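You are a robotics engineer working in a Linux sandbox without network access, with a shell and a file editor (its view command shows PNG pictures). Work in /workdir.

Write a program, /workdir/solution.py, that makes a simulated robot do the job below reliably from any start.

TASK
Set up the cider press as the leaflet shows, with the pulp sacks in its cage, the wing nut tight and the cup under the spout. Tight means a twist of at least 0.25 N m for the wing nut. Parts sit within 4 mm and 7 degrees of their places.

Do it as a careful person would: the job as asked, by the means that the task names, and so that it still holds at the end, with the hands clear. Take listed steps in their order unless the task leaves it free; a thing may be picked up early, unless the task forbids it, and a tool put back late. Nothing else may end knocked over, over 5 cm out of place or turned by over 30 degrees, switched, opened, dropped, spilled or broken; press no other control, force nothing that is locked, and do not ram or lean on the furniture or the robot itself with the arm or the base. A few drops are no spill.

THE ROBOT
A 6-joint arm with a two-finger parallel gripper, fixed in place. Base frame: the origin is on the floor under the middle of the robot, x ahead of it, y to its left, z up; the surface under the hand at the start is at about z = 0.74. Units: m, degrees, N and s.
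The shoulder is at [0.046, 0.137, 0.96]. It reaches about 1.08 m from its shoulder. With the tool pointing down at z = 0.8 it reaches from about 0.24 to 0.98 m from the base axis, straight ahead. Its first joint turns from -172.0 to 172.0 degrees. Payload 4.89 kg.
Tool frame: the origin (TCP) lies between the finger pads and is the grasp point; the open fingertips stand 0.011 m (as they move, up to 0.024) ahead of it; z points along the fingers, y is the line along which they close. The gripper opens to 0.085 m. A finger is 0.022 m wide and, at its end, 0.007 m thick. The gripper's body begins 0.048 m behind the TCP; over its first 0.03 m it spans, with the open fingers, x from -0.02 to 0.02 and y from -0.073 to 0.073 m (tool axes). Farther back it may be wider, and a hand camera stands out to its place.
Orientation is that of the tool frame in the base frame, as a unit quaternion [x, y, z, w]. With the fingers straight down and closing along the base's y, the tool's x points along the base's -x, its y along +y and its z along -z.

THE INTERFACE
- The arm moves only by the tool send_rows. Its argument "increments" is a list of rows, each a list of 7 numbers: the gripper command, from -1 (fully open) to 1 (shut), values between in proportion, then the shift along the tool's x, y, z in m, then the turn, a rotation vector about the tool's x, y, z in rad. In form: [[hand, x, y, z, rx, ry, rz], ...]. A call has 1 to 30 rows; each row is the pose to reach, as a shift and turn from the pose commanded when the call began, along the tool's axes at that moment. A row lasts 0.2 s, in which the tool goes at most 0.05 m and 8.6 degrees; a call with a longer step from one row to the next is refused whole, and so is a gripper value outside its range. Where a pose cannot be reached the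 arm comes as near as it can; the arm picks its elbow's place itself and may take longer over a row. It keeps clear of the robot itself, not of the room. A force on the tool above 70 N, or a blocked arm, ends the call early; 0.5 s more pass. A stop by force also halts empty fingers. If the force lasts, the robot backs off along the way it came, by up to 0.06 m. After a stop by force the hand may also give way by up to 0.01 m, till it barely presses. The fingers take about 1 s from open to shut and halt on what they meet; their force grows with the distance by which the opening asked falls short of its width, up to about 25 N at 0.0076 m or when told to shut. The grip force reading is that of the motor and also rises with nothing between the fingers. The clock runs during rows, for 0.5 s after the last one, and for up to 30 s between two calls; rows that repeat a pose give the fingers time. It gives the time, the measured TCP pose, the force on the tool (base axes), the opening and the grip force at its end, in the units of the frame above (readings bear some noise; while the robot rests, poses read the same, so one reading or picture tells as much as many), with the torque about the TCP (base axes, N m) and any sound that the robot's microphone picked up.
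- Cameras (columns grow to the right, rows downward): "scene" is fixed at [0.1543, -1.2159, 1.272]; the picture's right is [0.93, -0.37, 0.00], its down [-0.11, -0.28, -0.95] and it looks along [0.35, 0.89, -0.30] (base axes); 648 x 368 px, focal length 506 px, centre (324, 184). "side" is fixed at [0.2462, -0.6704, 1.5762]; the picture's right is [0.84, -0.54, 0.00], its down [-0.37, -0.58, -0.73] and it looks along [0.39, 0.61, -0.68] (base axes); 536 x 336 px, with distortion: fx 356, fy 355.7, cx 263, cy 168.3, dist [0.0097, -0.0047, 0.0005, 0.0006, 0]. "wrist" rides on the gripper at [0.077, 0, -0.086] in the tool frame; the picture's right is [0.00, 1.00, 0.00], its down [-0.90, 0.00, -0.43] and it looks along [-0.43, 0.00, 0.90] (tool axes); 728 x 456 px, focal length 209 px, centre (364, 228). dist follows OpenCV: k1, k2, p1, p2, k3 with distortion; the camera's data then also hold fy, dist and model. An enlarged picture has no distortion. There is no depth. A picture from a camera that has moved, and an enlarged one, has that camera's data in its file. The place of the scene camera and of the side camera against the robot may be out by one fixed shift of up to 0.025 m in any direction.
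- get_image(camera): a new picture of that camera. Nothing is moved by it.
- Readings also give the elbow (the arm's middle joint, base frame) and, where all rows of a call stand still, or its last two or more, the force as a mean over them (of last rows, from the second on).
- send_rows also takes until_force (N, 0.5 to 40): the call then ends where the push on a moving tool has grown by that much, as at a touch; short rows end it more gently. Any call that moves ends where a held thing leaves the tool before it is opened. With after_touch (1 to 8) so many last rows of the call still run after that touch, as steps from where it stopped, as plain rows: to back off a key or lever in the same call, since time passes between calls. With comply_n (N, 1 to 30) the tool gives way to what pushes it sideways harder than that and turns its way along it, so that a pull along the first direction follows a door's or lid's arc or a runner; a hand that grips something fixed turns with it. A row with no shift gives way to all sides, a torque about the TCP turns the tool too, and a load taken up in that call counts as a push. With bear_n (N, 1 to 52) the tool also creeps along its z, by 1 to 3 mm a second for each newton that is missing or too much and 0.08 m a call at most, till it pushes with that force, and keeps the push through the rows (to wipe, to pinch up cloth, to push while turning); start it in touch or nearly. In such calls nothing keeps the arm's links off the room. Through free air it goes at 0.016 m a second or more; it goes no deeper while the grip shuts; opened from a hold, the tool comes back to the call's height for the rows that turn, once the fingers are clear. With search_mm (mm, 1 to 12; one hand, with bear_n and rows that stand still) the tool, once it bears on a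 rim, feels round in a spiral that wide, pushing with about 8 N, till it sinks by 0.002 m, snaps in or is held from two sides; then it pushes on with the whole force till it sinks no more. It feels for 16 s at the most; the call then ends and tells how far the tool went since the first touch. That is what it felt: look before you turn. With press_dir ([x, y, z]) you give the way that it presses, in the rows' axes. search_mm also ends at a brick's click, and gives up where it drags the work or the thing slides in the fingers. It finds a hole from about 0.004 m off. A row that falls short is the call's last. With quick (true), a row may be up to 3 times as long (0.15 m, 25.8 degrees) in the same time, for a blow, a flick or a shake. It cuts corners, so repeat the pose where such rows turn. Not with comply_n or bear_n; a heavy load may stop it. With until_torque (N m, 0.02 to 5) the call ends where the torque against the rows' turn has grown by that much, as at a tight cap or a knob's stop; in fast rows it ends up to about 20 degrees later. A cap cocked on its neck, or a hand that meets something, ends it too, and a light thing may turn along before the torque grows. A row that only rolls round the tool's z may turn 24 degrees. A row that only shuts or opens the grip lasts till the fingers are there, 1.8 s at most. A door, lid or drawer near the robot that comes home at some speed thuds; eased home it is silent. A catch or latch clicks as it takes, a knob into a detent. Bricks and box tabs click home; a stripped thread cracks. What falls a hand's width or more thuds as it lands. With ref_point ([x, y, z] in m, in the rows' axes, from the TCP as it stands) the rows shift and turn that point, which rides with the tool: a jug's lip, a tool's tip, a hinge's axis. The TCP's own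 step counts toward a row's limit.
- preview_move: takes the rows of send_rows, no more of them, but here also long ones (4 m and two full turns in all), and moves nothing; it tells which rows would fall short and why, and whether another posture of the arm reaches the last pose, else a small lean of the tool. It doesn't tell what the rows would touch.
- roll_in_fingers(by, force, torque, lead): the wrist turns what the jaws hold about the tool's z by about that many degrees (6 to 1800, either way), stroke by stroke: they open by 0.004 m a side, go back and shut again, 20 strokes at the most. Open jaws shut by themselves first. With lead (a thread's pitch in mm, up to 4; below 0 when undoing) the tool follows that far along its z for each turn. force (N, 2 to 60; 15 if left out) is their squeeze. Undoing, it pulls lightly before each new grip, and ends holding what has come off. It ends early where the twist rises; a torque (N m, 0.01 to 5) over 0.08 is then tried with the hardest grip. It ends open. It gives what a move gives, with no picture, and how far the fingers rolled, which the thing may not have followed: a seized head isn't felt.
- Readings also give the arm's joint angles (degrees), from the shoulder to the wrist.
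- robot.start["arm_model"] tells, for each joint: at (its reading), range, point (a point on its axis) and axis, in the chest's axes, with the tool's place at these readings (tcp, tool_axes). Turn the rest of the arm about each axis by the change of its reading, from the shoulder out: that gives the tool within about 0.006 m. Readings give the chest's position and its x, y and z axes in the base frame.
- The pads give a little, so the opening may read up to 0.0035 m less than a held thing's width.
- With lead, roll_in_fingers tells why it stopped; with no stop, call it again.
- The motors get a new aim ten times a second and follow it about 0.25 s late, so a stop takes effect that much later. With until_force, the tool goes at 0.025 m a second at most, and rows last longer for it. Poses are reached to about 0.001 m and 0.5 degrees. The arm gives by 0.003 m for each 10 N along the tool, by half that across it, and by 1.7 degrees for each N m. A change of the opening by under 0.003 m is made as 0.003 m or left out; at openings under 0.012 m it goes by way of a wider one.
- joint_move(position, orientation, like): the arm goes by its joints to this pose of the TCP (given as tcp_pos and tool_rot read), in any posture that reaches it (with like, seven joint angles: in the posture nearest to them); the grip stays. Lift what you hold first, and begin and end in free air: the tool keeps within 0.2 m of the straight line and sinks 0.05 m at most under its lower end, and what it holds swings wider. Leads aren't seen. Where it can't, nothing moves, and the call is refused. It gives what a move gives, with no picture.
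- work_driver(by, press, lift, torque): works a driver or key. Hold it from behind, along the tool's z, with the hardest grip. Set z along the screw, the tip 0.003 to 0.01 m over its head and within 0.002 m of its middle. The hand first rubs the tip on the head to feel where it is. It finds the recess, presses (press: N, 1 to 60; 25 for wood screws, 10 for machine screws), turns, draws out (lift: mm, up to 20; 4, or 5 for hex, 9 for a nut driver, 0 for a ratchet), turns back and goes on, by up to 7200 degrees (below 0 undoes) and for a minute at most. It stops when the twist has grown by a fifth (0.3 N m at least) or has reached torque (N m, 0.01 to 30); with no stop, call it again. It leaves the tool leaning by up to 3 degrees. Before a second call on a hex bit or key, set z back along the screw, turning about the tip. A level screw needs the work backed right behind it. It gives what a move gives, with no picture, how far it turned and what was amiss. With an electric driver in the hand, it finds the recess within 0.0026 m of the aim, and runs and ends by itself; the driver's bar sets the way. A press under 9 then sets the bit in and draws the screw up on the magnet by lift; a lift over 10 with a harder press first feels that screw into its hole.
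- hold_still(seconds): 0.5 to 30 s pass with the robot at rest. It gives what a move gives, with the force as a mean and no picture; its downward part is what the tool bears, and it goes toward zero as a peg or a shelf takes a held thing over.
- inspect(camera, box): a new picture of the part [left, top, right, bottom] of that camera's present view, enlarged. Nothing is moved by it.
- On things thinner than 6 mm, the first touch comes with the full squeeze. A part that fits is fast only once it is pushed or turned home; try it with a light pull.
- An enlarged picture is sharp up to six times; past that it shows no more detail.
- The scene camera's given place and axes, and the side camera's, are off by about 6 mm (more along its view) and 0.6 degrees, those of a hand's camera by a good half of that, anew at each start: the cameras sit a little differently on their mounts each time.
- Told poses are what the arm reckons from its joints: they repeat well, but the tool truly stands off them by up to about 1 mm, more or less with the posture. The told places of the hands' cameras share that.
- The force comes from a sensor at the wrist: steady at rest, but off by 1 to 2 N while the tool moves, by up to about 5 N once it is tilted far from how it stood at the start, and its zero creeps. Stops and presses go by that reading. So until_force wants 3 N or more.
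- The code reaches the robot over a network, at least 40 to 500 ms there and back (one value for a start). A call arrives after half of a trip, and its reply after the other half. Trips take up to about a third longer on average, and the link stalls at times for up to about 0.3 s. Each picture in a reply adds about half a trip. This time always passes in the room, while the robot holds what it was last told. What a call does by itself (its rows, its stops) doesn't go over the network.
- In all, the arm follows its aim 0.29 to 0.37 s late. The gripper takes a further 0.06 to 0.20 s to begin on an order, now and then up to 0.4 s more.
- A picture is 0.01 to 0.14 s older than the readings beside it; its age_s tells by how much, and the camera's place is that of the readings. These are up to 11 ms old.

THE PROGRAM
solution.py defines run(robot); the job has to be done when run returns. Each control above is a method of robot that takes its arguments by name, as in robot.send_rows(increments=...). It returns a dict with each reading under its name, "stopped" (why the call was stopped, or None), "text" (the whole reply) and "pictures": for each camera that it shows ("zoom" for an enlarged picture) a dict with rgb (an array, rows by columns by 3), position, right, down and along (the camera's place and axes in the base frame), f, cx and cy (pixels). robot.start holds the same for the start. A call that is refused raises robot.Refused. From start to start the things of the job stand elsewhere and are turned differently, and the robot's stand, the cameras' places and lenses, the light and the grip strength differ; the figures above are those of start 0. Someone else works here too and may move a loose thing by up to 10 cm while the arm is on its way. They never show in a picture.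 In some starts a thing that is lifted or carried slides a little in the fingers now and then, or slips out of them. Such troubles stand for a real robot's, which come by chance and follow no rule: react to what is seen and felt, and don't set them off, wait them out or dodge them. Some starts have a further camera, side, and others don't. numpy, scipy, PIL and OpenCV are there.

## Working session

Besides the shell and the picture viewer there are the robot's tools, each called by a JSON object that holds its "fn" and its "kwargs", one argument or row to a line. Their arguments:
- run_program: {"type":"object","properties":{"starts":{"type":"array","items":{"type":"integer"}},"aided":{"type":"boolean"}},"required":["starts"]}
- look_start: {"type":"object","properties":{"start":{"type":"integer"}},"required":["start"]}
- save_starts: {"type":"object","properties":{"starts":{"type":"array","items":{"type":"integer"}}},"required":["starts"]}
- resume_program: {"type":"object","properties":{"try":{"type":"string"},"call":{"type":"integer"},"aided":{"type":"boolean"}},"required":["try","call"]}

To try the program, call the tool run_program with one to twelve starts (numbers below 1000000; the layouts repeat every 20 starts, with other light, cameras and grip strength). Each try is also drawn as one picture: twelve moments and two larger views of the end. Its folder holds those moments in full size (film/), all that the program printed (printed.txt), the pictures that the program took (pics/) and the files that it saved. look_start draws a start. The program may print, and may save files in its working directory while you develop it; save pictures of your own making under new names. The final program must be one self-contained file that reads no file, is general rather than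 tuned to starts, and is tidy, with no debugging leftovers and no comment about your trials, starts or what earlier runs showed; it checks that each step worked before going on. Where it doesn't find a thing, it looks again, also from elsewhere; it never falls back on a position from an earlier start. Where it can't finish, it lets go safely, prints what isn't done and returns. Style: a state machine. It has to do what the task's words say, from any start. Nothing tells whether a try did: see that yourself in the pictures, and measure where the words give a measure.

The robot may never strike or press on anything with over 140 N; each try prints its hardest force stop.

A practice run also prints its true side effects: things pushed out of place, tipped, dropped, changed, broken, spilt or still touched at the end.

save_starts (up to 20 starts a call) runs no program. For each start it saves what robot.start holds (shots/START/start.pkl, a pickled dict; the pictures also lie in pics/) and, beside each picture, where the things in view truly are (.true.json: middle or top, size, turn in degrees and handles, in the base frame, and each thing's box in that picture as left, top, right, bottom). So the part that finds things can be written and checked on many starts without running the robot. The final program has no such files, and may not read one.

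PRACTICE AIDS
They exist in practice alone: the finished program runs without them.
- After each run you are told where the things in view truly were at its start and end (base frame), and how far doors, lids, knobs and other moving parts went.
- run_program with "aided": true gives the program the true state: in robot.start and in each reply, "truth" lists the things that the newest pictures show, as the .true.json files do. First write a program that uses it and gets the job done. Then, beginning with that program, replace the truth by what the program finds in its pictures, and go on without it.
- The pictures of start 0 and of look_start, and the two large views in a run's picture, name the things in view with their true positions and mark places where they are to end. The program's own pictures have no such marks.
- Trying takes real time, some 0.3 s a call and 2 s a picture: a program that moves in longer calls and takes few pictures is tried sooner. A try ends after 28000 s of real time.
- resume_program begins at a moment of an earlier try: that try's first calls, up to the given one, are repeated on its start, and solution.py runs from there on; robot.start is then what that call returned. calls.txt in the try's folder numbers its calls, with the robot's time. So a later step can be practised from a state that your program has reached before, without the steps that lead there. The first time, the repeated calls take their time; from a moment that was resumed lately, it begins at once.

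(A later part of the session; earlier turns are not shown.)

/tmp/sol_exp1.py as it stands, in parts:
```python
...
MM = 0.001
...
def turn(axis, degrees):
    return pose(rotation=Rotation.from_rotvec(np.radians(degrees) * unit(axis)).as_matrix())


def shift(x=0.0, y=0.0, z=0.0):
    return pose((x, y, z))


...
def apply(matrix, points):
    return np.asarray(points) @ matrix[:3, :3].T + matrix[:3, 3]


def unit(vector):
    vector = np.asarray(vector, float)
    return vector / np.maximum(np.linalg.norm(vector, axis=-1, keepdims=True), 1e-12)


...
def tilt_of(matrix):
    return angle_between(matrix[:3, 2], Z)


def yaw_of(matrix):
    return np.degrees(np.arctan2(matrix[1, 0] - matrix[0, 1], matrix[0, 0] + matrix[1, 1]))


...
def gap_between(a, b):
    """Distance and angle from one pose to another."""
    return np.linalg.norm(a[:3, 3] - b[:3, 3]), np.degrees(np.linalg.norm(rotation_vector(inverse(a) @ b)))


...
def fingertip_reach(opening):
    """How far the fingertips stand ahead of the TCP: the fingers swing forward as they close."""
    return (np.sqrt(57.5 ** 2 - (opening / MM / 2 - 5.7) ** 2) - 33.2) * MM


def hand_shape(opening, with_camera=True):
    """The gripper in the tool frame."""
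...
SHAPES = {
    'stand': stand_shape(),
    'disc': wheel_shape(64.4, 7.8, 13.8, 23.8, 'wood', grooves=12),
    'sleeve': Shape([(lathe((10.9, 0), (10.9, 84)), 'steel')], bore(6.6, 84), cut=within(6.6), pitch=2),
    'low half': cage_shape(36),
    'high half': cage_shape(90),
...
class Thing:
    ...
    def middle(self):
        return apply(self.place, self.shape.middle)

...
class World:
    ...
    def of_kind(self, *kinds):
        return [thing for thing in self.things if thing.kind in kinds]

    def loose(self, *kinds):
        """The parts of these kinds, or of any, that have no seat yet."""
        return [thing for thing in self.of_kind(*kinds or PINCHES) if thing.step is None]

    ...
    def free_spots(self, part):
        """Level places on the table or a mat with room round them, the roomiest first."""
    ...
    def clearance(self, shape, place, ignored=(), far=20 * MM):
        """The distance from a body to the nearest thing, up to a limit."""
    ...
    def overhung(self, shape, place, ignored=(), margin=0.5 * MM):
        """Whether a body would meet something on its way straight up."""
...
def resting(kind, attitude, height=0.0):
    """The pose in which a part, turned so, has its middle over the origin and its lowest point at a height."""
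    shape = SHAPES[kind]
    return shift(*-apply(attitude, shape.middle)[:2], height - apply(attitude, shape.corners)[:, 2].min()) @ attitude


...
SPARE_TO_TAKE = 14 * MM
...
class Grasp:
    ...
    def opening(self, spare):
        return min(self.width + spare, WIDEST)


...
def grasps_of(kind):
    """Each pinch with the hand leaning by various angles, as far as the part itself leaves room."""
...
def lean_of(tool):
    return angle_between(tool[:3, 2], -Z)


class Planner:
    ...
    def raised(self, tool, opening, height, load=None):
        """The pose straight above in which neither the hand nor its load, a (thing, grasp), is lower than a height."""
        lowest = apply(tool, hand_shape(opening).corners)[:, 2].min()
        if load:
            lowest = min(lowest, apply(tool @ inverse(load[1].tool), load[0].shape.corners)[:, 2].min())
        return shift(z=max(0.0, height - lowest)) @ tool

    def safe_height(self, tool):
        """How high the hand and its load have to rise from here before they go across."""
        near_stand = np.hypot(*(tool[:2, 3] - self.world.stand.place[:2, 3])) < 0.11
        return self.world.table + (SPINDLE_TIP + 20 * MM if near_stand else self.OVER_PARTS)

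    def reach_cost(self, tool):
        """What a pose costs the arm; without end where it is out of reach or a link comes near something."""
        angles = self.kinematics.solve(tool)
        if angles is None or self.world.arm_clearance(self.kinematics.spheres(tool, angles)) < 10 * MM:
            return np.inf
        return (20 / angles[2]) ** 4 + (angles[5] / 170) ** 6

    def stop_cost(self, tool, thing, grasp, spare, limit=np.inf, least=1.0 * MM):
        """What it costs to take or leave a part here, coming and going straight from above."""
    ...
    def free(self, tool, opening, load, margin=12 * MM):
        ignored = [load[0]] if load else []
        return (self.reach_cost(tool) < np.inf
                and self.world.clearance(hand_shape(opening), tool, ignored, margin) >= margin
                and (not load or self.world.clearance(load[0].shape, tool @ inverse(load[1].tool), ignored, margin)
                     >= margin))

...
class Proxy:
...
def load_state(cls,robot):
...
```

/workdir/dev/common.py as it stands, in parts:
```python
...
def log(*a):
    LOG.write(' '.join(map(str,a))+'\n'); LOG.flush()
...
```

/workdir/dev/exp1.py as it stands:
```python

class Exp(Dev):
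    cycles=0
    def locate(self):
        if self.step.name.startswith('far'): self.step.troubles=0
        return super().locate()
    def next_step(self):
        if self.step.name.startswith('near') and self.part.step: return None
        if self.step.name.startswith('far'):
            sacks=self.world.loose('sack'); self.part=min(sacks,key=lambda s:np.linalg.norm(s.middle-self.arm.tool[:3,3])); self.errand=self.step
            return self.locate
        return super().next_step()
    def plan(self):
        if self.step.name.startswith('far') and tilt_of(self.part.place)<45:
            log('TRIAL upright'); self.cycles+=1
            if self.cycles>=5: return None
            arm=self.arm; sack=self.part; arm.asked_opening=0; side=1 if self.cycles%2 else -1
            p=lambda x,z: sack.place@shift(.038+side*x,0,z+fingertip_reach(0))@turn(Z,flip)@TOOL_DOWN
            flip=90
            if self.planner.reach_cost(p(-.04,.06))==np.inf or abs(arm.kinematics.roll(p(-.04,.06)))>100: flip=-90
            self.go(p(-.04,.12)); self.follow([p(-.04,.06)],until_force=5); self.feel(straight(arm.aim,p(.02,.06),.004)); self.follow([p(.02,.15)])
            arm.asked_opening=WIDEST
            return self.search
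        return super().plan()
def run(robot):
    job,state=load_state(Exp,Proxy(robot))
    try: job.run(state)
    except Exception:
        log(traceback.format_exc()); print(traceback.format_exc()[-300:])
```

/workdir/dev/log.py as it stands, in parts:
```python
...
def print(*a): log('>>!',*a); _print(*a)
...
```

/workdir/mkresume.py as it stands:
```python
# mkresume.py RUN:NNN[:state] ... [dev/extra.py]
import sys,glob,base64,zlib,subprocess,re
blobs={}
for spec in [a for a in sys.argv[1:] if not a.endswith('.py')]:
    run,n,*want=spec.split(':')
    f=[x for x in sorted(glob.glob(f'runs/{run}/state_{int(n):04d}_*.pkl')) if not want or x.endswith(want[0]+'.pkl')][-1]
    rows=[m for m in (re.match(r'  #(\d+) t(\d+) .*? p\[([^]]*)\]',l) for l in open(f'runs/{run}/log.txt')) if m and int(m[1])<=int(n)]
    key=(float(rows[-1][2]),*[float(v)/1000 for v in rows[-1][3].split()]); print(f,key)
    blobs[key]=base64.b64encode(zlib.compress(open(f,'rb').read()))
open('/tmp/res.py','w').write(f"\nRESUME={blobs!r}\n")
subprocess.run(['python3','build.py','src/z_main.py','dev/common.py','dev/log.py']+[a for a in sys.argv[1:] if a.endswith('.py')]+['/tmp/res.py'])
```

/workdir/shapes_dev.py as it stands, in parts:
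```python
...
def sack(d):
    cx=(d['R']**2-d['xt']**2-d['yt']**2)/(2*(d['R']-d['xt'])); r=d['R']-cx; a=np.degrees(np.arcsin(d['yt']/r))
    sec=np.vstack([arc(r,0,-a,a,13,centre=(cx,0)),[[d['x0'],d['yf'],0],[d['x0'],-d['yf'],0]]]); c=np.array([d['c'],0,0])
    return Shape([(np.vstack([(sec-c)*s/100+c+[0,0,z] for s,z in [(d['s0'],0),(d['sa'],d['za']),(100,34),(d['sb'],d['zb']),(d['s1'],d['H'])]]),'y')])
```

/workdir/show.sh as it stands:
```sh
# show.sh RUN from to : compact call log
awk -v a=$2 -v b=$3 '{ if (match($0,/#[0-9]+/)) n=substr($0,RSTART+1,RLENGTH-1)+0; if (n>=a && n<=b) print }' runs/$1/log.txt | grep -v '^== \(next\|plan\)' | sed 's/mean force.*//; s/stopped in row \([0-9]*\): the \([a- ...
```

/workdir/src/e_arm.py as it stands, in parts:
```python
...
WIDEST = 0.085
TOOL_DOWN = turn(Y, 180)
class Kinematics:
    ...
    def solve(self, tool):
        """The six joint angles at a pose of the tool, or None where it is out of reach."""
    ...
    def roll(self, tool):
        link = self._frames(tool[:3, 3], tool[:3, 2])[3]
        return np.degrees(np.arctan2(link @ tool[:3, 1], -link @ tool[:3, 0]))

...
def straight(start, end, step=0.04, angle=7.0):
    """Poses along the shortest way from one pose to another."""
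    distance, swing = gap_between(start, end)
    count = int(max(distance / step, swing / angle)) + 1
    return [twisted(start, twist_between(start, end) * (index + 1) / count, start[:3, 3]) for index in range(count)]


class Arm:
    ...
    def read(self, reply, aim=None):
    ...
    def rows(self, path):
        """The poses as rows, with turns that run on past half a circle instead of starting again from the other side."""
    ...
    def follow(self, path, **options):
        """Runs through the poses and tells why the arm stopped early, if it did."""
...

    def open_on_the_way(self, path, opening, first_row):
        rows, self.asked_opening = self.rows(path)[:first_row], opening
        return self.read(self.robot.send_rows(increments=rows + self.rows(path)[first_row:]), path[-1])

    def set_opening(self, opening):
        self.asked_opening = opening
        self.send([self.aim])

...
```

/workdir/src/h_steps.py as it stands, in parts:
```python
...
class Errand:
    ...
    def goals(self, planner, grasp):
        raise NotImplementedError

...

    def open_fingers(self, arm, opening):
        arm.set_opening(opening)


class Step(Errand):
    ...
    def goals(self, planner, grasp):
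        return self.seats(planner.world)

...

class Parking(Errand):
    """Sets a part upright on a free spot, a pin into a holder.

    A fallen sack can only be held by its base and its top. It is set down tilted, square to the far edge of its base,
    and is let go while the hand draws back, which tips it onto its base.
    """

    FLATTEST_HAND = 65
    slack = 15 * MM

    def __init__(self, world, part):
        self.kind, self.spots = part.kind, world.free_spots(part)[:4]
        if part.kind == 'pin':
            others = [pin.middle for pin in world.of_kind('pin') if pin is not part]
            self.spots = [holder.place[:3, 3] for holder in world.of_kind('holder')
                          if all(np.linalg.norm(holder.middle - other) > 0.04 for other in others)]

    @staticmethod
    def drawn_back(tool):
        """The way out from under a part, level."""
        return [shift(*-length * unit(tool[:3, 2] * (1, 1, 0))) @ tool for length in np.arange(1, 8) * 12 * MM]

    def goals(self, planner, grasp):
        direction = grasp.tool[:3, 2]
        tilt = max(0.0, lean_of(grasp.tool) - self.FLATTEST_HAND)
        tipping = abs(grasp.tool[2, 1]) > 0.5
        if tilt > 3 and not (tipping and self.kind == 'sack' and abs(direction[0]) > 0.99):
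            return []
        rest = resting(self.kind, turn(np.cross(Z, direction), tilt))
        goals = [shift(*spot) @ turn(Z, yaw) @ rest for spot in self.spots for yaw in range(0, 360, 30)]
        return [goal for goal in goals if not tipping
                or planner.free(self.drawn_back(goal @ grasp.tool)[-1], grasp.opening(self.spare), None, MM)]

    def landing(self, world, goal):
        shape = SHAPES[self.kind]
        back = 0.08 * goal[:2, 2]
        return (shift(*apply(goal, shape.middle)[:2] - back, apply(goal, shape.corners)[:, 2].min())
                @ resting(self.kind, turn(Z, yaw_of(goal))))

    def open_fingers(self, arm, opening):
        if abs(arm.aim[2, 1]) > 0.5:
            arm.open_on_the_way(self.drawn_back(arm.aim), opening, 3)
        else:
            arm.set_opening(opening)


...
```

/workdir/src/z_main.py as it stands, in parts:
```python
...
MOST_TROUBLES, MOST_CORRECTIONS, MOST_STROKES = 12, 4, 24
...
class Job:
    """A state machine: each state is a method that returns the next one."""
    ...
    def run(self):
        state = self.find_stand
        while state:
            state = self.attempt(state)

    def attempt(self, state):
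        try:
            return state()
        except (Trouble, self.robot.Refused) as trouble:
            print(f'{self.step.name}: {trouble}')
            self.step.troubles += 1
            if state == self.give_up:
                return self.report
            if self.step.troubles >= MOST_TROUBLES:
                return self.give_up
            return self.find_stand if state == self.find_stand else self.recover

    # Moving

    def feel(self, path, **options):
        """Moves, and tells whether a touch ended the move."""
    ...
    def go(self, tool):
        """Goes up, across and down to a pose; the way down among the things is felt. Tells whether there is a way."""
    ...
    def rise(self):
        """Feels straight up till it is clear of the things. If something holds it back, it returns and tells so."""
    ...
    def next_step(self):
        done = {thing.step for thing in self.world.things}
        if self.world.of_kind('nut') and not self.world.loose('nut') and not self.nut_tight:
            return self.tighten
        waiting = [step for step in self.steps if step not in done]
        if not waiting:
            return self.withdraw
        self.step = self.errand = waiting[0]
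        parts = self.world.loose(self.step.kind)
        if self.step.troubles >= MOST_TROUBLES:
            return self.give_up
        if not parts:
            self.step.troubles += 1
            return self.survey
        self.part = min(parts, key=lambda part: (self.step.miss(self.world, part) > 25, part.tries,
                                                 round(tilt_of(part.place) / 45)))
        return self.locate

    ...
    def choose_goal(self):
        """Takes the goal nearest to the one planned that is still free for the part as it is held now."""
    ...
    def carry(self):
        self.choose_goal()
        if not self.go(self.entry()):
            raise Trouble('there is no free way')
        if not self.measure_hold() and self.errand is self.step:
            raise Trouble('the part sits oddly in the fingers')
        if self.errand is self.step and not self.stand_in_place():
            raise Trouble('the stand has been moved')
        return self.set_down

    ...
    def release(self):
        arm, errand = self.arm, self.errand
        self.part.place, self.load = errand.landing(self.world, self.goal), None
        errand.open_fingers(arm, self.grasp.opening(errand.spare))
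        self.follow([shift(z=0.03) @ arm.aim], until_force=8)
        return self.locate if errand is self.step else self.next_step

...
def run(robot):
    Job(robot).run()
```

{"fn": "resume_program", "kwargs": {
  "try": "022_start45",
  "call": 423,
  "aided": true
}}

```text
start 45: the program ran to its end; ended at 1185 s after 236 calls; force stops 0; side effects: none; picture: runs/023_start45/film.png
truly, at the start (base frame, m): cider press stand middle [0.6, 0.095, 0.863], turned -90.0 degrees; drain disc middle [0.703, -0.132, 0.764], turned -168.0 degrees; spindle sleeve middle [0.698, 0.344, 0.794], turned -1.0 degrees; low eyed cage half middle [0.725, 0.499, 0.802], turned 107.0 degrees; high eyed cage half middle [0.588, 0.439, 0.802], turned -85.0 degrees; cage pin middle [0.751, 0.271, 0.798], turned -85.0 degrees; apple pulp sack middle [0.41, 0.427, 0.782], turned -29.0 degrees; half moon plank middle [0.564, -0.112, 0.767], turned -90.0 degrees; pressing block middle [0.484, -0.112, 0.765], turned 0.0 degrees; cage pin middle [0.701, 0.266, 0.798], turned -85.0 degrees; apple pulp sack middle [0.387, 0.329, 0.763], turned 56.0 degrees; half moon plank middle [0.564, -0.278, 0.767], turned -90.0 degrees; pressing block middle [0.471, -0.359, 0.764], turned -153.0 degrees; thrust plate middle [0.722, -0.373, 0.759], turned -112.0 degrees; cider cup middle [0.582, 0.264, 0.776], turned -123.0 degrees; wing nut middle [0.64, -0.28, 0.768], turned -90.0 degrees
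truly, at the end (base frame, m): cider press stand middle [0.6, 0.095, 0.863], turned -90.0 degrees; drain disc middle [0.633, 0.094, 0.842], turned -124.0 degrees; spindle sleeve middle [0.633, 0.094, 0.896], turned -26.0 degrees; low eyed cage half middle [0.672, 0.093, 0.88], turned -94.0 degrees; high eyed cage half middle [0.6, 0.096, 0.88], turned 84.0 degrees; cage pin middle [0.626, 0.007, 0.899], turned 9.0 degrees; apple pulp sack middle [0.395, 0.455, 0.763], turned 96.0 degrees; half moon plank middle [0.564, -0.112, 0.767], turned -90.0 degrees; pressing block middle [0.484, -0.112, 0.765], turned 0.0 degrees; cage pin middle [0.643, 0.18, 0.898], turned -139.0 degrees; apple pulp sack middle [0.744, 0.365, 0.775], turned 60.0 degrees; half moon plank middle [0.564, -0.278, 0.767], turned -90.0 degrees; pressing block middle [0.471, -0.359, 0.764], turned -153.0 degrees; thrust plate middle [0.722, -0.373, 0.759], turned -112.0 degrees; cider cup middle [0.582, 0.264, 0.776], turned -123.0 degrees; wing nut middle [0.64, -0.28, 0.768], turned -90.0 degrees
far pulp sack: the hand has met something
far pulp sack: the part has slipped out of the fingers
far pulp sack: the hand has met something
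far pulp sack: the hand has met something
```

{"fn": "resume_program", "kwargs": {
  "try": "022_start43",
  "call": 361,
  "aided": true
}}

```text
start 43: the program ran to its end; ended at 703 s after 18 calls; force stops 0; side effects: none; picture: runs/024_start43/film.png
truly, at the start (base frame, m): cider press stand middle [0.6, 0.145, 0.863], turned -90.0 degrees; drain disc middle [0.705, -0.06, 0.764], turned -90.0 degrees; spindle sleeve middle [0.677, 0.451, 0.794], turned 23.0 degrees; low eyed cage half middle [0.763, 0.541, 0.8], turned 178.0 degrees; high eyed cage half middle [0.602, 0.49, 0.802], turned -90.0 degrees; cage pin middle [0.75, 0.308, 0.798], turned -90.0 degrees; apple pulp sack middle [0.47, 0.554, 0.787], turned 57.0 degrees; half moon plank middle [0.564, -0.062, 0.767], turned -90.0 degrees; pressing block middle [0.484, -0.062, 0.765], turned 0.0 degrees; cage pin middle [0.7, 0.308, 0.798], turned -90.0 degrees; apple pulp sack middle [0.477, 0.321, 0.787], turned -80.0 degrees; half moon plank middle [0.552, -0.27, 0.767], turned 69.0 degrees; pressing block middle [0.424, -0.134, 0.753], turned 18.0 degrees; thrust plate middle [0.73, -0.23, 0.763], turned -90.0 degrees; cider cup middle [0.575, 0.31, 0.776], turned -90.0 degrees; wing nut middle [0.638, -0.274, 0.768], turned -85.0 degrees
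truly, at the end (base frame, m): cider press stand middle [0.6, 0.145, 0.863], turned -90.0 degrees; drain disc middle [0.633, 0.145, 0.842], turned -89.0 degrees; spindle sleeve middle [0.632, 0.145, 0.896], turned 12.0 degrees; low eyed cage half middle [0.666, 0.144, 0.88], turned -91.0 degrees; high eyed cage half middle [0.596, 0.146, 0.88], turned 89.0 degrees; cage pin middle [0.629, 0.058, 0.898], turned 5.0 degrees; apple pulp sack middle [0.672, 0.143, 0.873], turned -94.0 degrees; half moon plank middle [0.564, -0.062, 0.767], turned -90.0 degrees; pressing block middle [0.484, -0.062, 0.765], turned 0.0 degrees; cage pin middle [0.631, 0.232, 0.898], turned 171.0 degrees; apple pulp sack middle [0.592, 0.145, 0.873], turned 90.0 degrees; half moon plank middle [0.552, -0.27, 0.767], turned 69.0 degrees; pressing block middle [0.424, -0.134, 0.753], turned 18.0 degrees; thrust plate middle [0.73, -0.23, 0.763], turned -90.0 degrees; cider cup middle [0.575, 0.31, 0.776], turned -90.0 degrees; wing nut middle [0.638, -0.274, 0.768], turned -85.0 degrees
```

```bash
cd /workdir; sh show.sh 024_start43 361 380 130; grep '^>\|TRIAL\|^== \(search\|recover\|carry\)\|STOP\|stopped' runs/023_start45/log.txt | grep -v 'plank\|nut x\|cup x\|x3\|x1' | cut -c1-175
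```

```text
== nudge near pulp sack #361 t662
 #363 t665 send6 p[ 583.4 147.6 1018.1] F[-0.1 0. 0.6] gap0.0 g31 
 #364 t668 send2 {F6} p[582.9 146.7 966.5] F[ 0.2 -0.6 0.6] gap0.0 g32 
 #365 t675 send30 {F4} p[583.3 147.7 932.2] F[ 0. -0.1 0.6] gap0.0 g32 STOP 30 force
> lower#365 5.5 F[ 0. -0.1 0.6]
 #366 t677 send8 {'bear_n': 10} p[583.3 147.7 932.1] F[-2.3 -0.2 10.1] gap0.0 g32 
 #367 t684 send30 {'bear_n': 10} p[588.8 147.1 932.3] F[-2. -0.6 9.6] gap0.0 g32 
 #368 t691 send30 {'bear_n': 10} p[589. 144.4 932.1] F[-2.2 -0.5 9.7] gap0.0 g32 
 #369 t692 send2 p[588.7 144.6 963. ] F[-0.7 -0.5 0.2] gap0.0 g32 
== locate near pulp sack #369 t692
 #371 t694 send2 p[ 588.4 144.6 1031. ] F[-0.4 -0.4 -0.1] gap56.3 g0 
 #372 t696 send6 p[ 665.6 213.4 1045.3] F[-1. -0.6 -0.1] gap84.8 g0 
 #375 t699 send11 p[ 665.7 78.9 1045. ] F[ 1.2 -0.1 1.1] gap84.8 g0 
 #378 t702 send7 p[ 600.2 145.3 1058.8] F[ 1.5 -0.9 0.8] gap84.8 g0 
> fit#379 sack x3 0.31 moved [ 4.6 -2.3 1.5] 1deg | truth d[0.6 0.1 1.2] yaw 0 tilt 1/0
== check near pulp sack #379 t702
> settle sack 0.27 error [1.5 0.4 0.2] -0 | truth d[ 0.1 -0.4 -0.2] yaw 0 tilt 0/0
>> near pulp sack: miss 0.39 TRUE [-2.3 -0. 0. ] yaw 0 tilt 0 t702
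> settle sack 0.24 error [ 1.4 -2.9 0.2] -4 | truth d[-0.6 -0.8 -0. ] yaw 0 tilt 0/0
>> far pulp sack: miss 0.80 TRUE [ 1.3 -2. 0. ] yaw -4 tilt 0 t702
>  fit#429 sack x2 0.39 moved [ 0.6  0.5 -0.7] 2deg | truth d[-0.5  0.6  0.7] yaw -2 tilt 90/90
>  grasp lean 2/65 at [61.8 -0.  35. ] Parking
>  hold#438 0.52 [0.1 0.  0.1] [-0.  0.  0.] 0.51 [0.2 0.1 0. ] [-0.  0.  0.] gap 69.9 prior | truth d[ 0.5 -0.2  1.5] yaw -3 tilt 90/90
== carry far pulp sack #438 t819
>  hold#442 0.43 [ 0.   0.3 -0. ] [-0.  0. -1.] 0.42 [ 0.1  0.4 -0.1] [-0.  0. -1.] gap 69.9 prior | truth d[ 0.  -1.1  0.2] yaw -2 tilt 25/25
  #443 t834 send14 {'until_force': 6} p[656.6 -55.8 825.7] F[ 0.1  0.9 -7.2] T[0.42, -0.26, -0.15] gap69.9 g35 stopped in row 3: the force on the tool changed by as much as wa
>>! far pulp sack: the hand has met something
== recover far pulp sack #443 t834
== carry far pulp sack #444 t839
>  hold#450 0.20 [1.3 0.5 1.1] [-2.  1. -1.] 0.44 [ 0.4 -0.1  4. ] [1. 0. 0.] gap 69.9 prior | truth d[-3.7  0.2  2.6] yaw -3 tilt 24/25
>  hold#452 0.16 [1.3 0.2 1.4] [1. 2. 1.] 0.49 [ 0.3 -0.1  3.9] [ 1.  0. -0.] gap 69.9 prior | truth d[-4.6 -0.2  2.5] yaw -3 tilt 24/25
  #455 t862 send24 {'until_force': 4} p[488.6 455.2 805.3] F[ 2.1  4.  -6. ] T[-0.35, -0.45, -0.58] gap69.9 g34 stopped in row 22: the force on the tool changed by as much as 
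>  lower#455 5.9 F[ 2.1  4.  -6. ]
>  fit#464 sack x2 0.01 NO moved [ 0.  -0.5 -4.5] 4deg | truth d[-45.3  -1.7  11.7] yaw -2 tilt 0/90
== search far pulp sack #464 t877
>  found sack[525, 456, 775]/90
>  fit#479 sack x2 0.45 moved [0.  1.9 0.9] 2deg | truth d[0.2 0.5 0.7] yaw -0 tilt 89/90
>  grasp lean 1/65 at [61.8  0.  35. ] Parking
>  hold#488 0.36 [0.5 0.3 0.2] [-1. -1. -0.] 0.55 [ 2.2  0.2 -0. ] [-1. -4.  0.] gap 69.9 prior | truth d[0.8 1.1 0.4] yaw -1 tilt 89/90
>  hold#490 0.35 [0.4 0.3 0.1] [-1. -1. -0.] 0.55 [ 2.2  0.2 -0. ] [-1. -4.  0.] gap 69.9 prior | truth d[0.7 1.  0.6] yaw -1 tilt 89/90
== carry far pulp sack #490 t920
>  hold#494 0.52 [-0.1 -0.  -0.1] [0. 0. 0.] 0.52 [-0.  -0.  -0.2] [0. 0. 0.] gap 69.9 prior | truth d[ 0.  -1.5  0.1] yaw 3 tilt 26/26
  #497 t936 send24 {'until_force': 4} p[492.3 458.8 802.5] F[ 2.1  4.  -2.9] T[-0.4, -0.43, -0.57] gap69.9 g34 stopped in row 24: the force on the tool changed by as much as w
>  lower#497 3.4 F[ 2.1  4.  -2.9]
>  fit#506 sack x2 0.01 NO moved [-4.2 -1.2  1.1] 8deg | truth d[19.8 -3.7 -0.3] yaw 4 tilt 0/0
== search far pulp sack #506 t952
>  found sack[459, 461, 787]/1
>  fit#521 sack x2 0.42 moved [1.2 0.4 0.8] 1deg | truth d[1.7 0.  0.9] yaw 0 tilt 2/0
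TRIAL upright
== search far pulp sack #526 t985
>  found sack[394, 455, 762]/90
>  fit#542 sack x2 0.29 moved [ 1.7  0.5 -3.3] 2deg | truth d[ 2.2  0.4 -3.9] yaw -168 tilt 89/90
>  grasp lean 12/65 at [14.2 -0.  35. ] Parking
  #550 t1026 send28 {'until_force': 12} p[395.6 451.4 812.6] F[-0.9  0.2  0.7] T[-0.01, -0.14, -0.06] gap42.1 g1 stopped in row 6: the held thing left the tool; the commanded 
>>! far pulp sack: the part has slipped out of the fingers
== recover far pulp sack #550 t1026
TRIAL upright
  #576 t1066 send2 {'until_force': 5} p[658.7 248.9 854.7] F[0.2 0.9 1.4] T[-0.09, 0.04, 0.0] gap0.0 g25 stopped in row 2: the force on the tool changed by as much as was aske
>>! far pulp sack: the hand has met something
== recover far pulp sack #576 t1066
TRIAL upright
== search far pulp sack #605 t1110
>  found cup[583, 264, 774]/0
TRIAL upright
  #635 t1152 send2 {'until_force': 5} p[659.4 255.4 859.2] F[-0.3  0.8  2.2] T[-0.17, 0.0, 0.01] gap0.0 g28 stopped in row 2: the force on the tool changed by as much as was a
>>! far pulp sack: the hand has met something
== recover far pulp sack #635 t1152
TRIAL upright
```

```bash
cd /workdir && sh show.sh 023_start45 438 444 150; sh show.sh 023_start45 497 500 150;  sh show.sh 023_start45 542 577 150 | grep -v send
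```

```text
> hold#438 0.52 [0.1 0. 0.1] [-0. 0. 0.] 0.51 [0.2 0.1 0. ] [-0. 0. 0.] gap 69.9 prior | truth d[ 0.5 -0.2 1.5] yaw -3 tilt 90/90
== carry far pulp sack #438 t819
 #440 t823 send15 p[ 692. -166.8 925.3] F[-0.7 0.6 -5.7] gap69.9 g35 
 #441 t828 send3 {F6} p[ 692.4 -166.4 825.9] F[-1. 0.5 -6.5] gap69.9 g34 
> hold#442 0.43 [ 0. 0.3 -0. ] [-0. 0. -1.] 0.42 [ 0.1 0.4 -0.1] [-0. 0. -1.] gap 69.9 prior | truth d[ 0. -1.1 0.2] yaw -2 tilt 25/25
== set_down far pulp sack #442 t828
 #443 t834 send14 {F6} p[656.6 -55.8 825.7] F[ 0.1 0.9 -7.2] gap69.9 g35 STOP 3 force
>>! far pulp sack: the hand has met something
== recover far pulp sack #443 t834
 #444 t839 send20 {F12} p[656.6 -56.4 925.7] F[ 0. 0.5 -7.4] gap69.9 g34 
== carry far pulp sack #444 t839
 #497 t936 send24 {F4} p[492.3 458.8 802.5] F[ 2.1 4. -2.9] gap69.9 g34 STOP 24 force
> lower#497 3.4 F[ 2.1 4. -2.9]
== release far pulp sack #497 t936
 #498 t938 send7 p[408.6 464.4 802.9] F[ 2.5 3.9 -4.5] gap76.4 g0 
 #499 t941 send1 {F8} p[408.6 464.3 832.8] F[ 1.6 3.8 -4.5] gap76.4 g0 
== locate far pulp sack #499 t941
> fit#542 sack x2 0.29 moved [ 1.7 0.5 -3.3] 2deg | truth d[ 2.2 0.4 -3.9] yaw -168 tilt 89/90
== take far pulp sack #542 t1008
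> grasp lean 12/65 at [14.2 -0. 35. ] Parking
> fit#546 sack x1 0.54 moved [-1.4 -0.2 3.5] 1deg | truth d[ 0.8 0.1 -0.4] yaw -167 tilt 89/90
> fit#546 sack x3 0.36 moved [-1.7 0.4 2.7] 3deg | truth d[ 0.6 0.8 -1.2] yaw -168 tilt 91/90
>>! far pulp sack: the part has slipped out of the fingers
== recover far pulp sack #550 t1026
== recheck_stand far pulp sack #552 t1032
== locate far pulp sack #558 t1041
> fit#567 sack x3 0.48 moved [ 0. 0.2 -0. ] 0deg | truth d[-0.2 -0.6 0.1] yaw 10 tilt 90/90
== locate far pulp sack #567 t1050
> fit#573 cup x2 0.55 moved [ 0.3 -0.2 -0.7] 2deg | truth d[0.8 0.2 0. ] yaw 2 tilt 1/0
TRIAL upright
>>! far pulp sack: the hand has met something
== recover far pulp sack #576 t1066
```

```bash
cd /workdir && cat > st.py <<'E'
"""load a saved state offline: job=load('023_start45',438)"""
import glob,subprocess,sys,os
subprocess.run('python3 - <<X\nimport glob\nopen("/tmp/devmod.py","w").write("".join(open(f).read() for f in sorted(glob.glob("/workdir/src/[a-y]_*.py"))+["/workdir/src/z_main.py","/workdir/dev/common.py","/workdir/dev/log.py"]).replace("open(\'log.txt\', \'w\')","open(\'/dev/stdout\',\'w\')"))\nX',shell=True)
exec(open('/tmp/devmod.py').read())
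def load(run,n,name=''):
    f=sorted(glob.glob(f'/workdir/runs/{run}/state_{n:04d}_{name}*.pkl'))[-1]
    class U(pickle.Unpickler):
        def persistent_load(self,p): return globals()[p[1]] if p[0]=='class' else SHAPES[p[1]] if p[0]=='shape' else None
    name,n,d,start=U(open(f,'rb')).load()
    job=Job.__new__(Job); job.__dict__.update(d); return job
E
cat > t10.py <<'E'
exec(open('st.py').read())
def report(j,er,th,g):
    PL=j.planner;W=j.world
    print('spots',np.array(er.spots)/MM)
    for goal in er.goals(PL,g):
        t=goal@g.tool; a=PL.kinematics.solve(t); up=PL.raised(t,g.width,PL.safe_height(t),(th,g))
        print('  ',t[:3,3]/MM,round(yaw_of(goal)),a.round() if a is not None else None,round(PL.reach_cost(t),1),round(PL.reach_cost(up),1),[round(float(W.clearance(hand_shape(o*MM),t,[th]))/MM,1) for o in (70,76)],W.overhung(hand_shape(.076),t,[th]))
j=load('023_start45',438); print(j.goal[:3,3]/MM); report(j,j.errand,j.part,j.grasp)
j=load('023_start45',567); th=min(j.world.loose('sack'),key=lambda t:t.middle[0]); print(th.middle/MM,th.place[2,:3].round(2)); er=Parking(j.world,th)
for g in grasps_of('sack'):
    tool=th.place@g.tool
    if lean_of(tool)<30 and abs(g.tool[0,2])>.99:
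        print('grasp',j.planner.stop_cost(tool,th,g,SPARE_TO_TAKE,least=2*MM),j.planner.reach_cost(tool),j.world.clearance(hand_shape(.084),tool,[th])); report(j,er,th,g)
E
timeout 200 python3 t10.py
```

```text
[ 692.2 -125.7  744.4]
spots [[ 513.5  454.9  751.7]
 [ 633.5  474.6  752.1]
 [ 692.2 -145.5  752.3]]
   [502.7 473.4 801.7] 120 [  53.   54.   74.   88.  147. -135.] 0.3 0.3 [3.1, 1.1] False
   [492.1 454.8 801.7] 180 [ 49.  55. 114. 223. 134. 116.] 0.1 0.1 [3.1, 1.2] False
   [502.8 436.3 801.7] -120 [ 18.  54. 127. 238.  52.  69.] inf 0.0 [3.1, 1.2] False
   [622.8 493.2 802.1] 120 [  47.   64.   55.   87.  150. -144.] 0.4 0.4 [3.1, 1.2] False
   [614.9 485.3 802.1] 150 [ 47.  59.  85. 169. 152. 152.] 0.5 0.5 [3.1, 1.2] False
   [612.1 474.6 802.1] 180 [ 42.  59.  99. 216. 127. 110.] inf 0.1 [3.2, 1.3] False
   [622.9 456.  802.1] -120 [ 16.  56. 109. 222.  51.  67.] inf inf [3.2, 1.2] False
   [ 692.3 -166.9  802.3] -90 [-42.  55.  70.  69.  47. -65.] 0.0 0.0 [3.2, 1.3] False
[394.6 455.8 761.8] [-1.   0.2 -0. ]
grasp 0.889655602969062 0.0030120905963668876 0.02
spots [[ 513.5  454.9  751.7]
 [ 633.5  474.6  752.1]
 [ 692.2 -145.5  752.3]]
   [502.6 436.1 801.8] 60 [  18.   54.  127.  238.   52. -111.] inf 0.1 [3.1, 1.2] False
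   [502.6 473.7 801.8] -60 [ 53.  54.  74.  88. 147.  45.] 0.0 0.0 [3.1, 1.2] False
   [494.7 465.8 801.8] -30 [ 55.  51. 101. 163. 154. -13.] 0.0 0.0 [3.1, 1.2] False
   [622.7 455.8 802.1] 60 [  16.   56.  109.  222.   51. -112.] inf inf [3.2, 1.2] False
   [622.7 493.4 802.1] -60 [ 47.  64.  55.  87. 150.  36.] 0.0 0.0 [3.1, 1.2] False
   [614.7 485.5 802.1] -30 [ 47.  59.  85. 169. 152. -28.] inf 0.0 [3.2, 1.3] False
   [ 692.2 -167.2  802.3] 90 [-42.  55.  69.  69.  48. 115.] 0.1 0.1 [3.2, 1.3] False
grasp 1.1170277289221016 0.11669815357288678 0.02
spots [[ 513.5  454.9  751.7]
 [ 633.5  474.6  752.1]
 [ 692.2 -145.5  752.3]]
   [502.6 436.1 801.8] 60 [ 18.  54. 127. 238.  52.  69.] inf 0.0 [3.1, 1.2] False
   [502.6 473.7 801.8] -60 [  53.   54.   74.   88.  147. -135.] 0.3 0.3 [3.1, 1.2] False
   [622.7 455.8 802.1] 60 [ 16.  56. 109. 222.  51.  68.] inf inf [3.2, 1.2] False
   [622.7 493.4 802.1] -60 [  47.   64.   55.   87.  150. -144.] 0.4 0.4 [3.1, 1.2] False
   [614.7 485.5 802.1] -30 [ 47.  59.  85. 169. 152. 152.] inf 0.5 [3.2, 1.3] False
   [ 692.2 -167.2  802.3] 90 [-42.  55.  69.  69.  48. -65.] 0.0 0.0 [3.2, 1.3] False
 0.5 [3.2, 1.3] False
>>!    [ 692.2 -167.2  802.3] 90 [-42.  55.  69.  69.  48. -65.] 0.0 0.0 [3.2, 1.3] False
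```

```bash
cd /workdir && for r in 023_start45 024_start43; do stat -c '%w %y %n' runs/$r/log.txt runs/$r/solution.py runs/$r/film.png; done; ls -l --time-style=full-iso runs/023_start45/state_* | awk '{print $7,$9}' | sed -n '1p;$p'; ps aux --sort=-%cpu | head -5 | cut -c1-150; nproc
```

```text
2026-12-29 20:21:24.241311654 +0000 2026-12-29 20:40:45.727090249 +0000 runs/023_start45/log.txt
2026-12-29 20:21:23.361311621 +0000 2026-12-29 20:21:23.362494962 +0000 runs/023_start45/solution.py
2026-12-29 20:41:18.481355302 +0000 1970-01-01 00:00:00.000000000 +0000 runs/023_start45/film.png
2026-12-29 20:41:45.801356301 +0000 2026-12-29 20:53:15.353381503 +0000 runs/024_start43/log.txt
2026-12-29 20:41:44.809356264 +0000 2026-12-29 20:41:44.811595698 +0000 runs/024_start43/solution.py
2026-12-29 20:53:32.781382140 +0000 1970-01-01 00:00:00.000000000 +0000 runs/024_start43/film.png
20:34:08.077986811 runs/023_start45/state_0423_locate.pkl
20:40:39.900237257 runs/023_start45/state_0653_locate.pkl
USER       PID %CPU %MEM    VSZ   RSS TTY      STAT START   TIME COMMAND
root         1  0.2  0.3  65416 13520 ?        S<Ll 13:41   1:06 /process_api --firecracker-init --addr 0.0.0.0:2024 --max-ws-buffer-size 32768 --bloc
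root      5213  0.1  0.0      0     0 ?        I    20:34   0:02 [kdamond.0]
root      4629  0.0  0.0      0     0 ?        I    19:18   0:00 [kworker/1:0-events]
2
```

```bash
cd /workdir && python3 - <<'E'
def sub(f,a,b):
    s=open(f).read(); assert a in s,(f,a); open(f,'w').write(s.replace(a,b,1))
s=open('src/h_steps.py').read()
a=s.index('class Parking'); b=s.index('ROUND = ')
s=s[:a]+'''class Parking(Errand):
    """Sets a part upright on a free spot, a pin into a holder.

    A fallen sack can only be held by its base and its top. It is set down tilted over the far edge of its base, as
    little as the lower finger allows. As the barely opened fingers draw back, the upper one tips it onto its base.
    """

    FLATTEST_HAND = 63.5
    slack = 15 * MM

    def __init__(self, world, part):
        self.kind, self.spots = part.kind, world.free_spots(part)[:4]
        if part.kind == 'sack':
            self.spare = 3.5 * MM
        if part.kind == 'pin':
            others = [pin.middle for pin in world.of_kind('pin') if pin is not part]
            self.spots = [holder.place[:3, 3] for holder in world.of_kind('holder')
                          if all(np.linalg.norm(holder.middle - other) > 0.04 for other in others)]

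    def goals(self, planner, grasp):
        direction = grasp.tool[:3, 2]
        tilt = max(0.0, lean_of(grasp.tool) - self.FLATTEST_HAND)
        tipping = self.kind == 'sack' and abs(direction[0]) > 0.99
        if tilt > 3 and not tipping:
            return []
        rest = resting(self.kind, turn(Y * np.sign(direction[0]) if tipping else np.cross(Z, direction), tilt))
        goals = [shift(*spot) @ turn(Z, yaw) @ rest for spot in self.spots for yaw in range(0, 360, 30)]
        return [goal for goal in goals
                if not tipping or planner.free(self.retreat(goal @ grasp.tool)[-1], grasp.width, None, MM)]

    def landing(self, world, goal):
        shape = SHAPES[self.kind]
        middle = apply(goal, shape.middle)[:2] - 0.04 * goal[:2, 2]
        return shift(*middle, apply(goal, shape.corners)[:, 2].min()) @ resting(self.kind, turn(Z, yaw_of(goal)))

    def retreat(self, tool):
        if abs(tool[2, 1]) < 0.5:
            return []
        return [shift(*-length * MM * unit(tool[:3, 2] * (1, 1, 0))) @ tool for length in (5, 12, 20, 28, 36, 48, 65)]


'''+s[b:]
open('src/h_steps.py','w').write(s)
sub('src/h_steps.py','''    def open_fingers(self, arm, opening):
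        arm.set_opening(opening)
''','''    def retreat(self, tool):
        """The way that the opened hand has to go before it may rise."""
        return []
''')
sub('src/z_main.py','''        errand.open_fingers(arm, self.grasp.opening(errand.spare))
''','''        arm.set_opening(self.grasp.opening(errand.spare))
        arm.follow(errand.retreat(arm.aim))
''')
sub('src/e_arm.py','''    def open_on_the_way(self, path, opening, first_row):
        rows, self.asked_opening = self.rows(path)[:first_row], opening
        return self.read(self.robot.send_rows(increments=rows + self.rows(path)[first_row:]), path[-1])

''','')
sub('src/z_main.py','''        self.choose_goal()
        self.follow([self.entry()], until_force=6)
''','''        self.choose_goal()
        entry = self.entry()
        if max(np.divide(gap_between(self.arm.tool, entry), (30 * MM, 14))) > 1:
            self.step.troubles += 1
            return self.carry
        self.follow([entry], until_force=6)
''')
sub('src/z_main.py','''        try:
            return state()
        except (Trouble, self.robot.Refused) as trouble:
            print(f'{self.step.name}: {trouble}')
            self.step.troubles += 1
            if state == self.give_up:
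                return self.report
            if self.step.troubles >= MOST_TROUBLES:
                return self.give_up
            return self.find_stand if state == self.find_stand else self.recover
''','''        """Runs a state and gives the next. Trouble leads to recovery, and too much of it in one step to the end."""
        try:
            following = state()
        except (Trouble, self.robot.Refused) as trouble:
            print(f'{self.step.name}: {trouble}')
            self.step.troubles += 1
            following = {self.find_stand: self.find_stand, self.give_up: self.report}.get(state, self.recover)
        if self.step.troubles >= MOST_TROUBLES and following not in (None, self.report):
            return self.give_up
        return following
''')
sub('src/z_main.py','''        if self.step.troubles >= MOST_TROUBLES:
            return self.give_up
        if not parts:''','''        if not parts:''')
open('dev/exp1.py','w').write('''
class Exp(Dev):
    cycles=0
    def next_step(self):
        self.step.troubles=0
        sacks=self.world.loose('sack'); self.part=min(sacks,key=lambda s:np.linalg.norm(s.middle-self.arm.tool[:3,3])); self.errand=self.step
        return self.locate
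    def release(self):
        log('TRIAL release',self.cycles,'tilt',tilt_of(self.goal),'side',self.grasp.tool[0,2].round())
        self.tries=getattr(self,'tries',0)+1
        if self.tries>7: return None
        return super().release()
    def plan(self):
        if self.part.kind=='sack' and tilt_of(self.part.place)<45:
            log('TRIAL upright'); self.cycles+=1
            if self.cycles>=6: return None
            arm=self.arm; sack=self.part; arm.asked_opening=0; side=1 if self.cycles%3==2 else -1
            p=lambda x,z: sack.place@shift(.038+side*x,0,z+fingertip_reach(0))@turn(Z,flip)@TOOL_DOWN
            flip=90
            if self.planner.reach_cost(p(-.04,.06))==np.inf or abs(arm.kinematics.roll(p(-.04,.06)))>100: flip=-90
            self.go(p(-.04,.12)); self.follow([p(-.04,.06)],until_force=5); self.feel(straight(arm.aim,p(.02,.06),.004)); self.follow([p(.02,.15)])
            arm.asked_opening=WIDEST
            return self.search
        return super().plan()
def run(robot):
    job,state=load_state(Exp,Proxy(robot))
    try: job.run(state)
    except Exception:
        log(traceback.format_exc()); print(traceback.format_exc()[-300:])
''')
E
timeout 200 python3 t10.py 2>&1 | head -12; python3 mkresume.py 022_start45:423:locate dev/exp1.py
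```

```text
>>! [ 692.2 -125.7  744.4]
>>! spots [[ 513.5  454.9  751.7]
 [ 633.5  474.6  752.1]
 [ 692.2 -145.5  752.3]]
>>!    [502.9 473.2 802.3] 120 [  53.   53.   75.   90.  146. -137.] 0.3 0.3 [3.9, 2.1] False
>>!    [492.3 454.8 802.3] 180 [ 49.  53. 114. 220. 133. 117.] 0.1 0.1 [4.0, 2.2] False
>>!    [503.  436.5 802.3] -120 [ 18.  52. 127. 236.  53.  68.] 0.0 0.0 [4.0, 2.2] False
>>!    [622.9 492.9 802.7] 120 [  47.   63.   56.   89.  149. -146.] 0.4 0.4 [4.0, 2.1] False
>>!    [615.2 485.2 802.7] 150 [ 47.  58.  85. 167. 151. 153.] 0.5 0.5 [4.0, 2.2] False
>>!    [612.4 474.6 802.7] 180 [ 41.  57. 100. 213. 126. 111.] 0.1 0.1 [4.0, 2.2] False
>>!    [ 692.3 -166.7  802.8] -90 [-42.  54.  71.  71.  48. -64.] 0.0 0.0 [4.1, 2.2] False
>>! [394.6 455.8 761.8] [-1.   0.2 -0. ]
runs/022_start45/state_0423_locate.pkl (792.0, 0.6232000000000001, 0.2176, 1.0966)
```

{"fn": "resume_program", "kwargs": {
  "try": "022_start45",
  "call": 423,
  "aided": true
}}

```text
start 45: the program ran to its end; ended at 1114 s after 186 calls; force stops 0; side effects: none; picture: runs/025_start45/film.png
truly, at the start (base frame, m): cider press stand middle [0.6, 0.095, 0.863], turned -90.0 degrees; drain disc middle [0.703, -0.132, 0.764], turned -168.0 degrees; spindle sleeve middle [0.698, 0.344, 0.794], turned -1.0 degrees; low eyed cage half middle [0.725, 0.499, 0.802], turned 107.0 degrees; high eyed cage half middle [0.588, 0.439, 0.802], turned -85.0 degrees; cage pin middle [0.751, 0.271, 0.798], turned -85.0 degrees; apple pulp sack middle [0.41, 0.427, 0.782], turned -29.0 degrees; half moon plank middle [0.564, -0.112, 0.767], turned -90.0 degrees; pressing block middle [0.484, -0.112, 0.765], turned 0.0 degrees; cage pin middle [0.701, 0.266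, 0.798], turned -85.0 degrees; apple pulp sack middle [0.387, 0.329, 0.763], turned 56.0 degrees; half moon plank middle [0.564, -0.278, 0.767], turned -90.0 degrees; pressing block middle [0.471, -0.359, 0.764], turned -153.0 degrees; thrust plate middle [0.722, -0.373, 0.759], turned -112.0 degrees; cider cup middle [0.582, 0.264, 0.776], turned -123.0 degrees; wing nut middle [0.64, -0.28, 0.768], turned -90.0 degrees
truly, at the end (base frame, m): cider press stand middle [0.6, 0.095, 0.863], turned -90.0 degrees; drain disc middle [0.632, 0.094, 0.842], turned -121.0 degrees; spindle sleeve middle [0.632, 0.095, 0.896], turned -25.0 degrees; low eyed cage half middle [0.667, 0.094, 0.88], turned -90.0 degrees; high eyed cage half middle [0.599, 0.094, 0.88], turned 90.0 degrees; cage pin middle [0.633, 0.008, 0.898], turned 2.0 degrees; apple pulp sack middle [0.695, -0.189, 0.787], turned 180.0 degrees; half moon plank middle [0.564, -0.112, 0.767], turned -90.0 degrees; pressing block middle [0.484, -0.112, 0.765], turned 0.0 degrees; cage pin middle [0.634, 0.182, 0.898], turned -163.0 degrees; apple pulp sack middle [0.744, 0.365, 0.775], turned 60.0 degrees; half moon plank middle [0.564, -0.278, 0.767], turned -90.0 degrees; pressing block middle [0.471, -0.359, 0.764], turned -153.0 degrees; thrust plate middle [0.722, -0.373, 0.759], turned -112.0 degrees; cider cup middle [0.582, 0.264, 0.776], turned -123.0 degrees; wing nut middle [0.64, -0.28, 0.768], turned -90.0 degrees
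```

```bash
cd /workdir; grep '^>\|TRIAL\|^== \(search\|recover\)\|Error' runs/025_start45/log.txt | grep -v 'plank\|nut x\|cup x\|x3\|x1\|grasp\|block\|plate' | cut -c1-165
```

```text
>  fit#429 sack x2 0.41 moved [ 0.7  0.6 -0.5] 1deg | truth d[-0.4  0.7  0.9] yaw -2 tilt 90/90
>  hold#438 0.52 [0.5 0.1 0.3] [-0. -0.  0.] 0.52 [0.4 0.1 0.4] [-0. -0.  0.] gap 69.9 prior | truth d[0.2 0.2 1.7] yaw -2 tilt 90/90
>  hold#442 0.44 [0.1 0.1 0.1] [-0. -0. -0.] 0.44 [0.1 0.1 0. ] [-0. -0. -0.] gap 69.9 prior | truth d[-0.  -1.3  0.4] yaw -2 tilt 27/26
>  lower#445 4.9 F[-1.3  0.6 -2.5]
TRIAL release 0 tilt 26.288907823901553 side -1.0
>  fit#455 sack x2 0.39 moved [ 0.8 -2.2 -0. ] 2deg | truth d[-0.  -0.4  0.2] yaw 0 tilt 0/0
TRIAL upright
== search far pulp sack #460 t863
>  found sack[692, -82, 776]/90
>  fit#475 sack x2 0.36 moved [ 1.   0.3 -1.2] 1deg | truth d[ 0.8 -0.3  0.1] yaw 1 tilt 90/90
>  hold#484 0.38 [ 0.5 -0.1  0.2] [-1. -0.  0.] 0.51 [ 1.5  0.  -0.7] [ 0. -2.  0.] gap 69.9 prior | truth d[0.8 0.2 0.1] yaw -1 tilt 90/90
>  hold#486 0.36 [ 0.4 -0.   0.1] [-1.  0.  0.] 0.52 [ 1.6  0.2 -0.7] [-0. -2. -0.] gap 69.9 prior | truth d[ 0.8 -0.8 -0.2] yaw -1 tilt 90/90
>  hold#490 0.41 [ 0.1 -0.   0.1] [-0. -0. -0.] 0.41 [ 0.2 -0.  -0. ] [-0. -0. -0.] gap 69.9 prior | truth d[-0.4 -1.2  0.6] yaw -3 tilt 26/26
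>  lower#493 5.2 F[-1.1  0.5 -2.7]
TRIAL release 1 tilt 26.25679550736217 side -1.0
>  fit#503 sack x2 0.41 moved [ 0.5 -4.5  0.2] 3deg | truth d[-0.3  0.3  0.5] yaw -0 tilt 0/0
TRIAL upright
== search far pulp sack #508 t948
>  found sack[698, -219, 787]/0
>  fit#523 sack x2 0.38 moved [ 0.2  0.4 -0.3] 1deg | truth d[-0.4 -0.2 -0.3] yaw -0 tilt 0/0
TRIAL upright
== search far pulp sack #528 t979
>  found sack[697, -132, 777]/90
>  fit#543 sack x2 0.40 moved [ 0.6  0.6 -1.2] 1deg | truth d[-0.3  0.3  0.3] yaw -1 tilt 90/90
>  hold#552 0.43 [ 0.4 -0.   0.1] [-0.  0.  0.] 0.51 [ 1.4  0.1 -0.4] [ 0. -1. -0.] gap 69.9 prior | truth d[0.7 0.1 0.6] yaw -2 tilt 90/90
>  hold#556 0.36 [ 0.1  0.  -0.1] [ 0. -0. -0.] 0.44 [ 1.   0.3 -0.7] [ 0. -2. -1.] gap 69.9 prior | truth d[ 0.6  0.1 -0. ] yaw -2 tilt 26/27
>  lower#559 4.2 F[-1.2  0.7 -3.1]
TRIAL release 3 tilt 26.266115997119797 side -1.0
>  fit#569 sack x2 0.31 moved [ 1.3 -2.5  0.2] 1deg | truth d[0.5 0.3 0.5] yaw -0 tilt 0/0
TRIAL upright
== search far pulp sack #574 t1061
>  found sack[693, -138, 787]/1
>  fit#589 sack x2 0.35 moved [-1.   0.3 -0.1] 1deg | truth d[0.1 0.4 0.3] yaw 0 tilt 0/0
TRIAL upright
== search far pulp sack #594 t1093
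>  found sack[696, -189, 787]/0
>  fit#609 sack x2 0.28 moved [1.  0.3 0. ] 1deg | truth d[1.6 0.3 0.3] yaw -1 tilt 0/0
TRIAL upright
```

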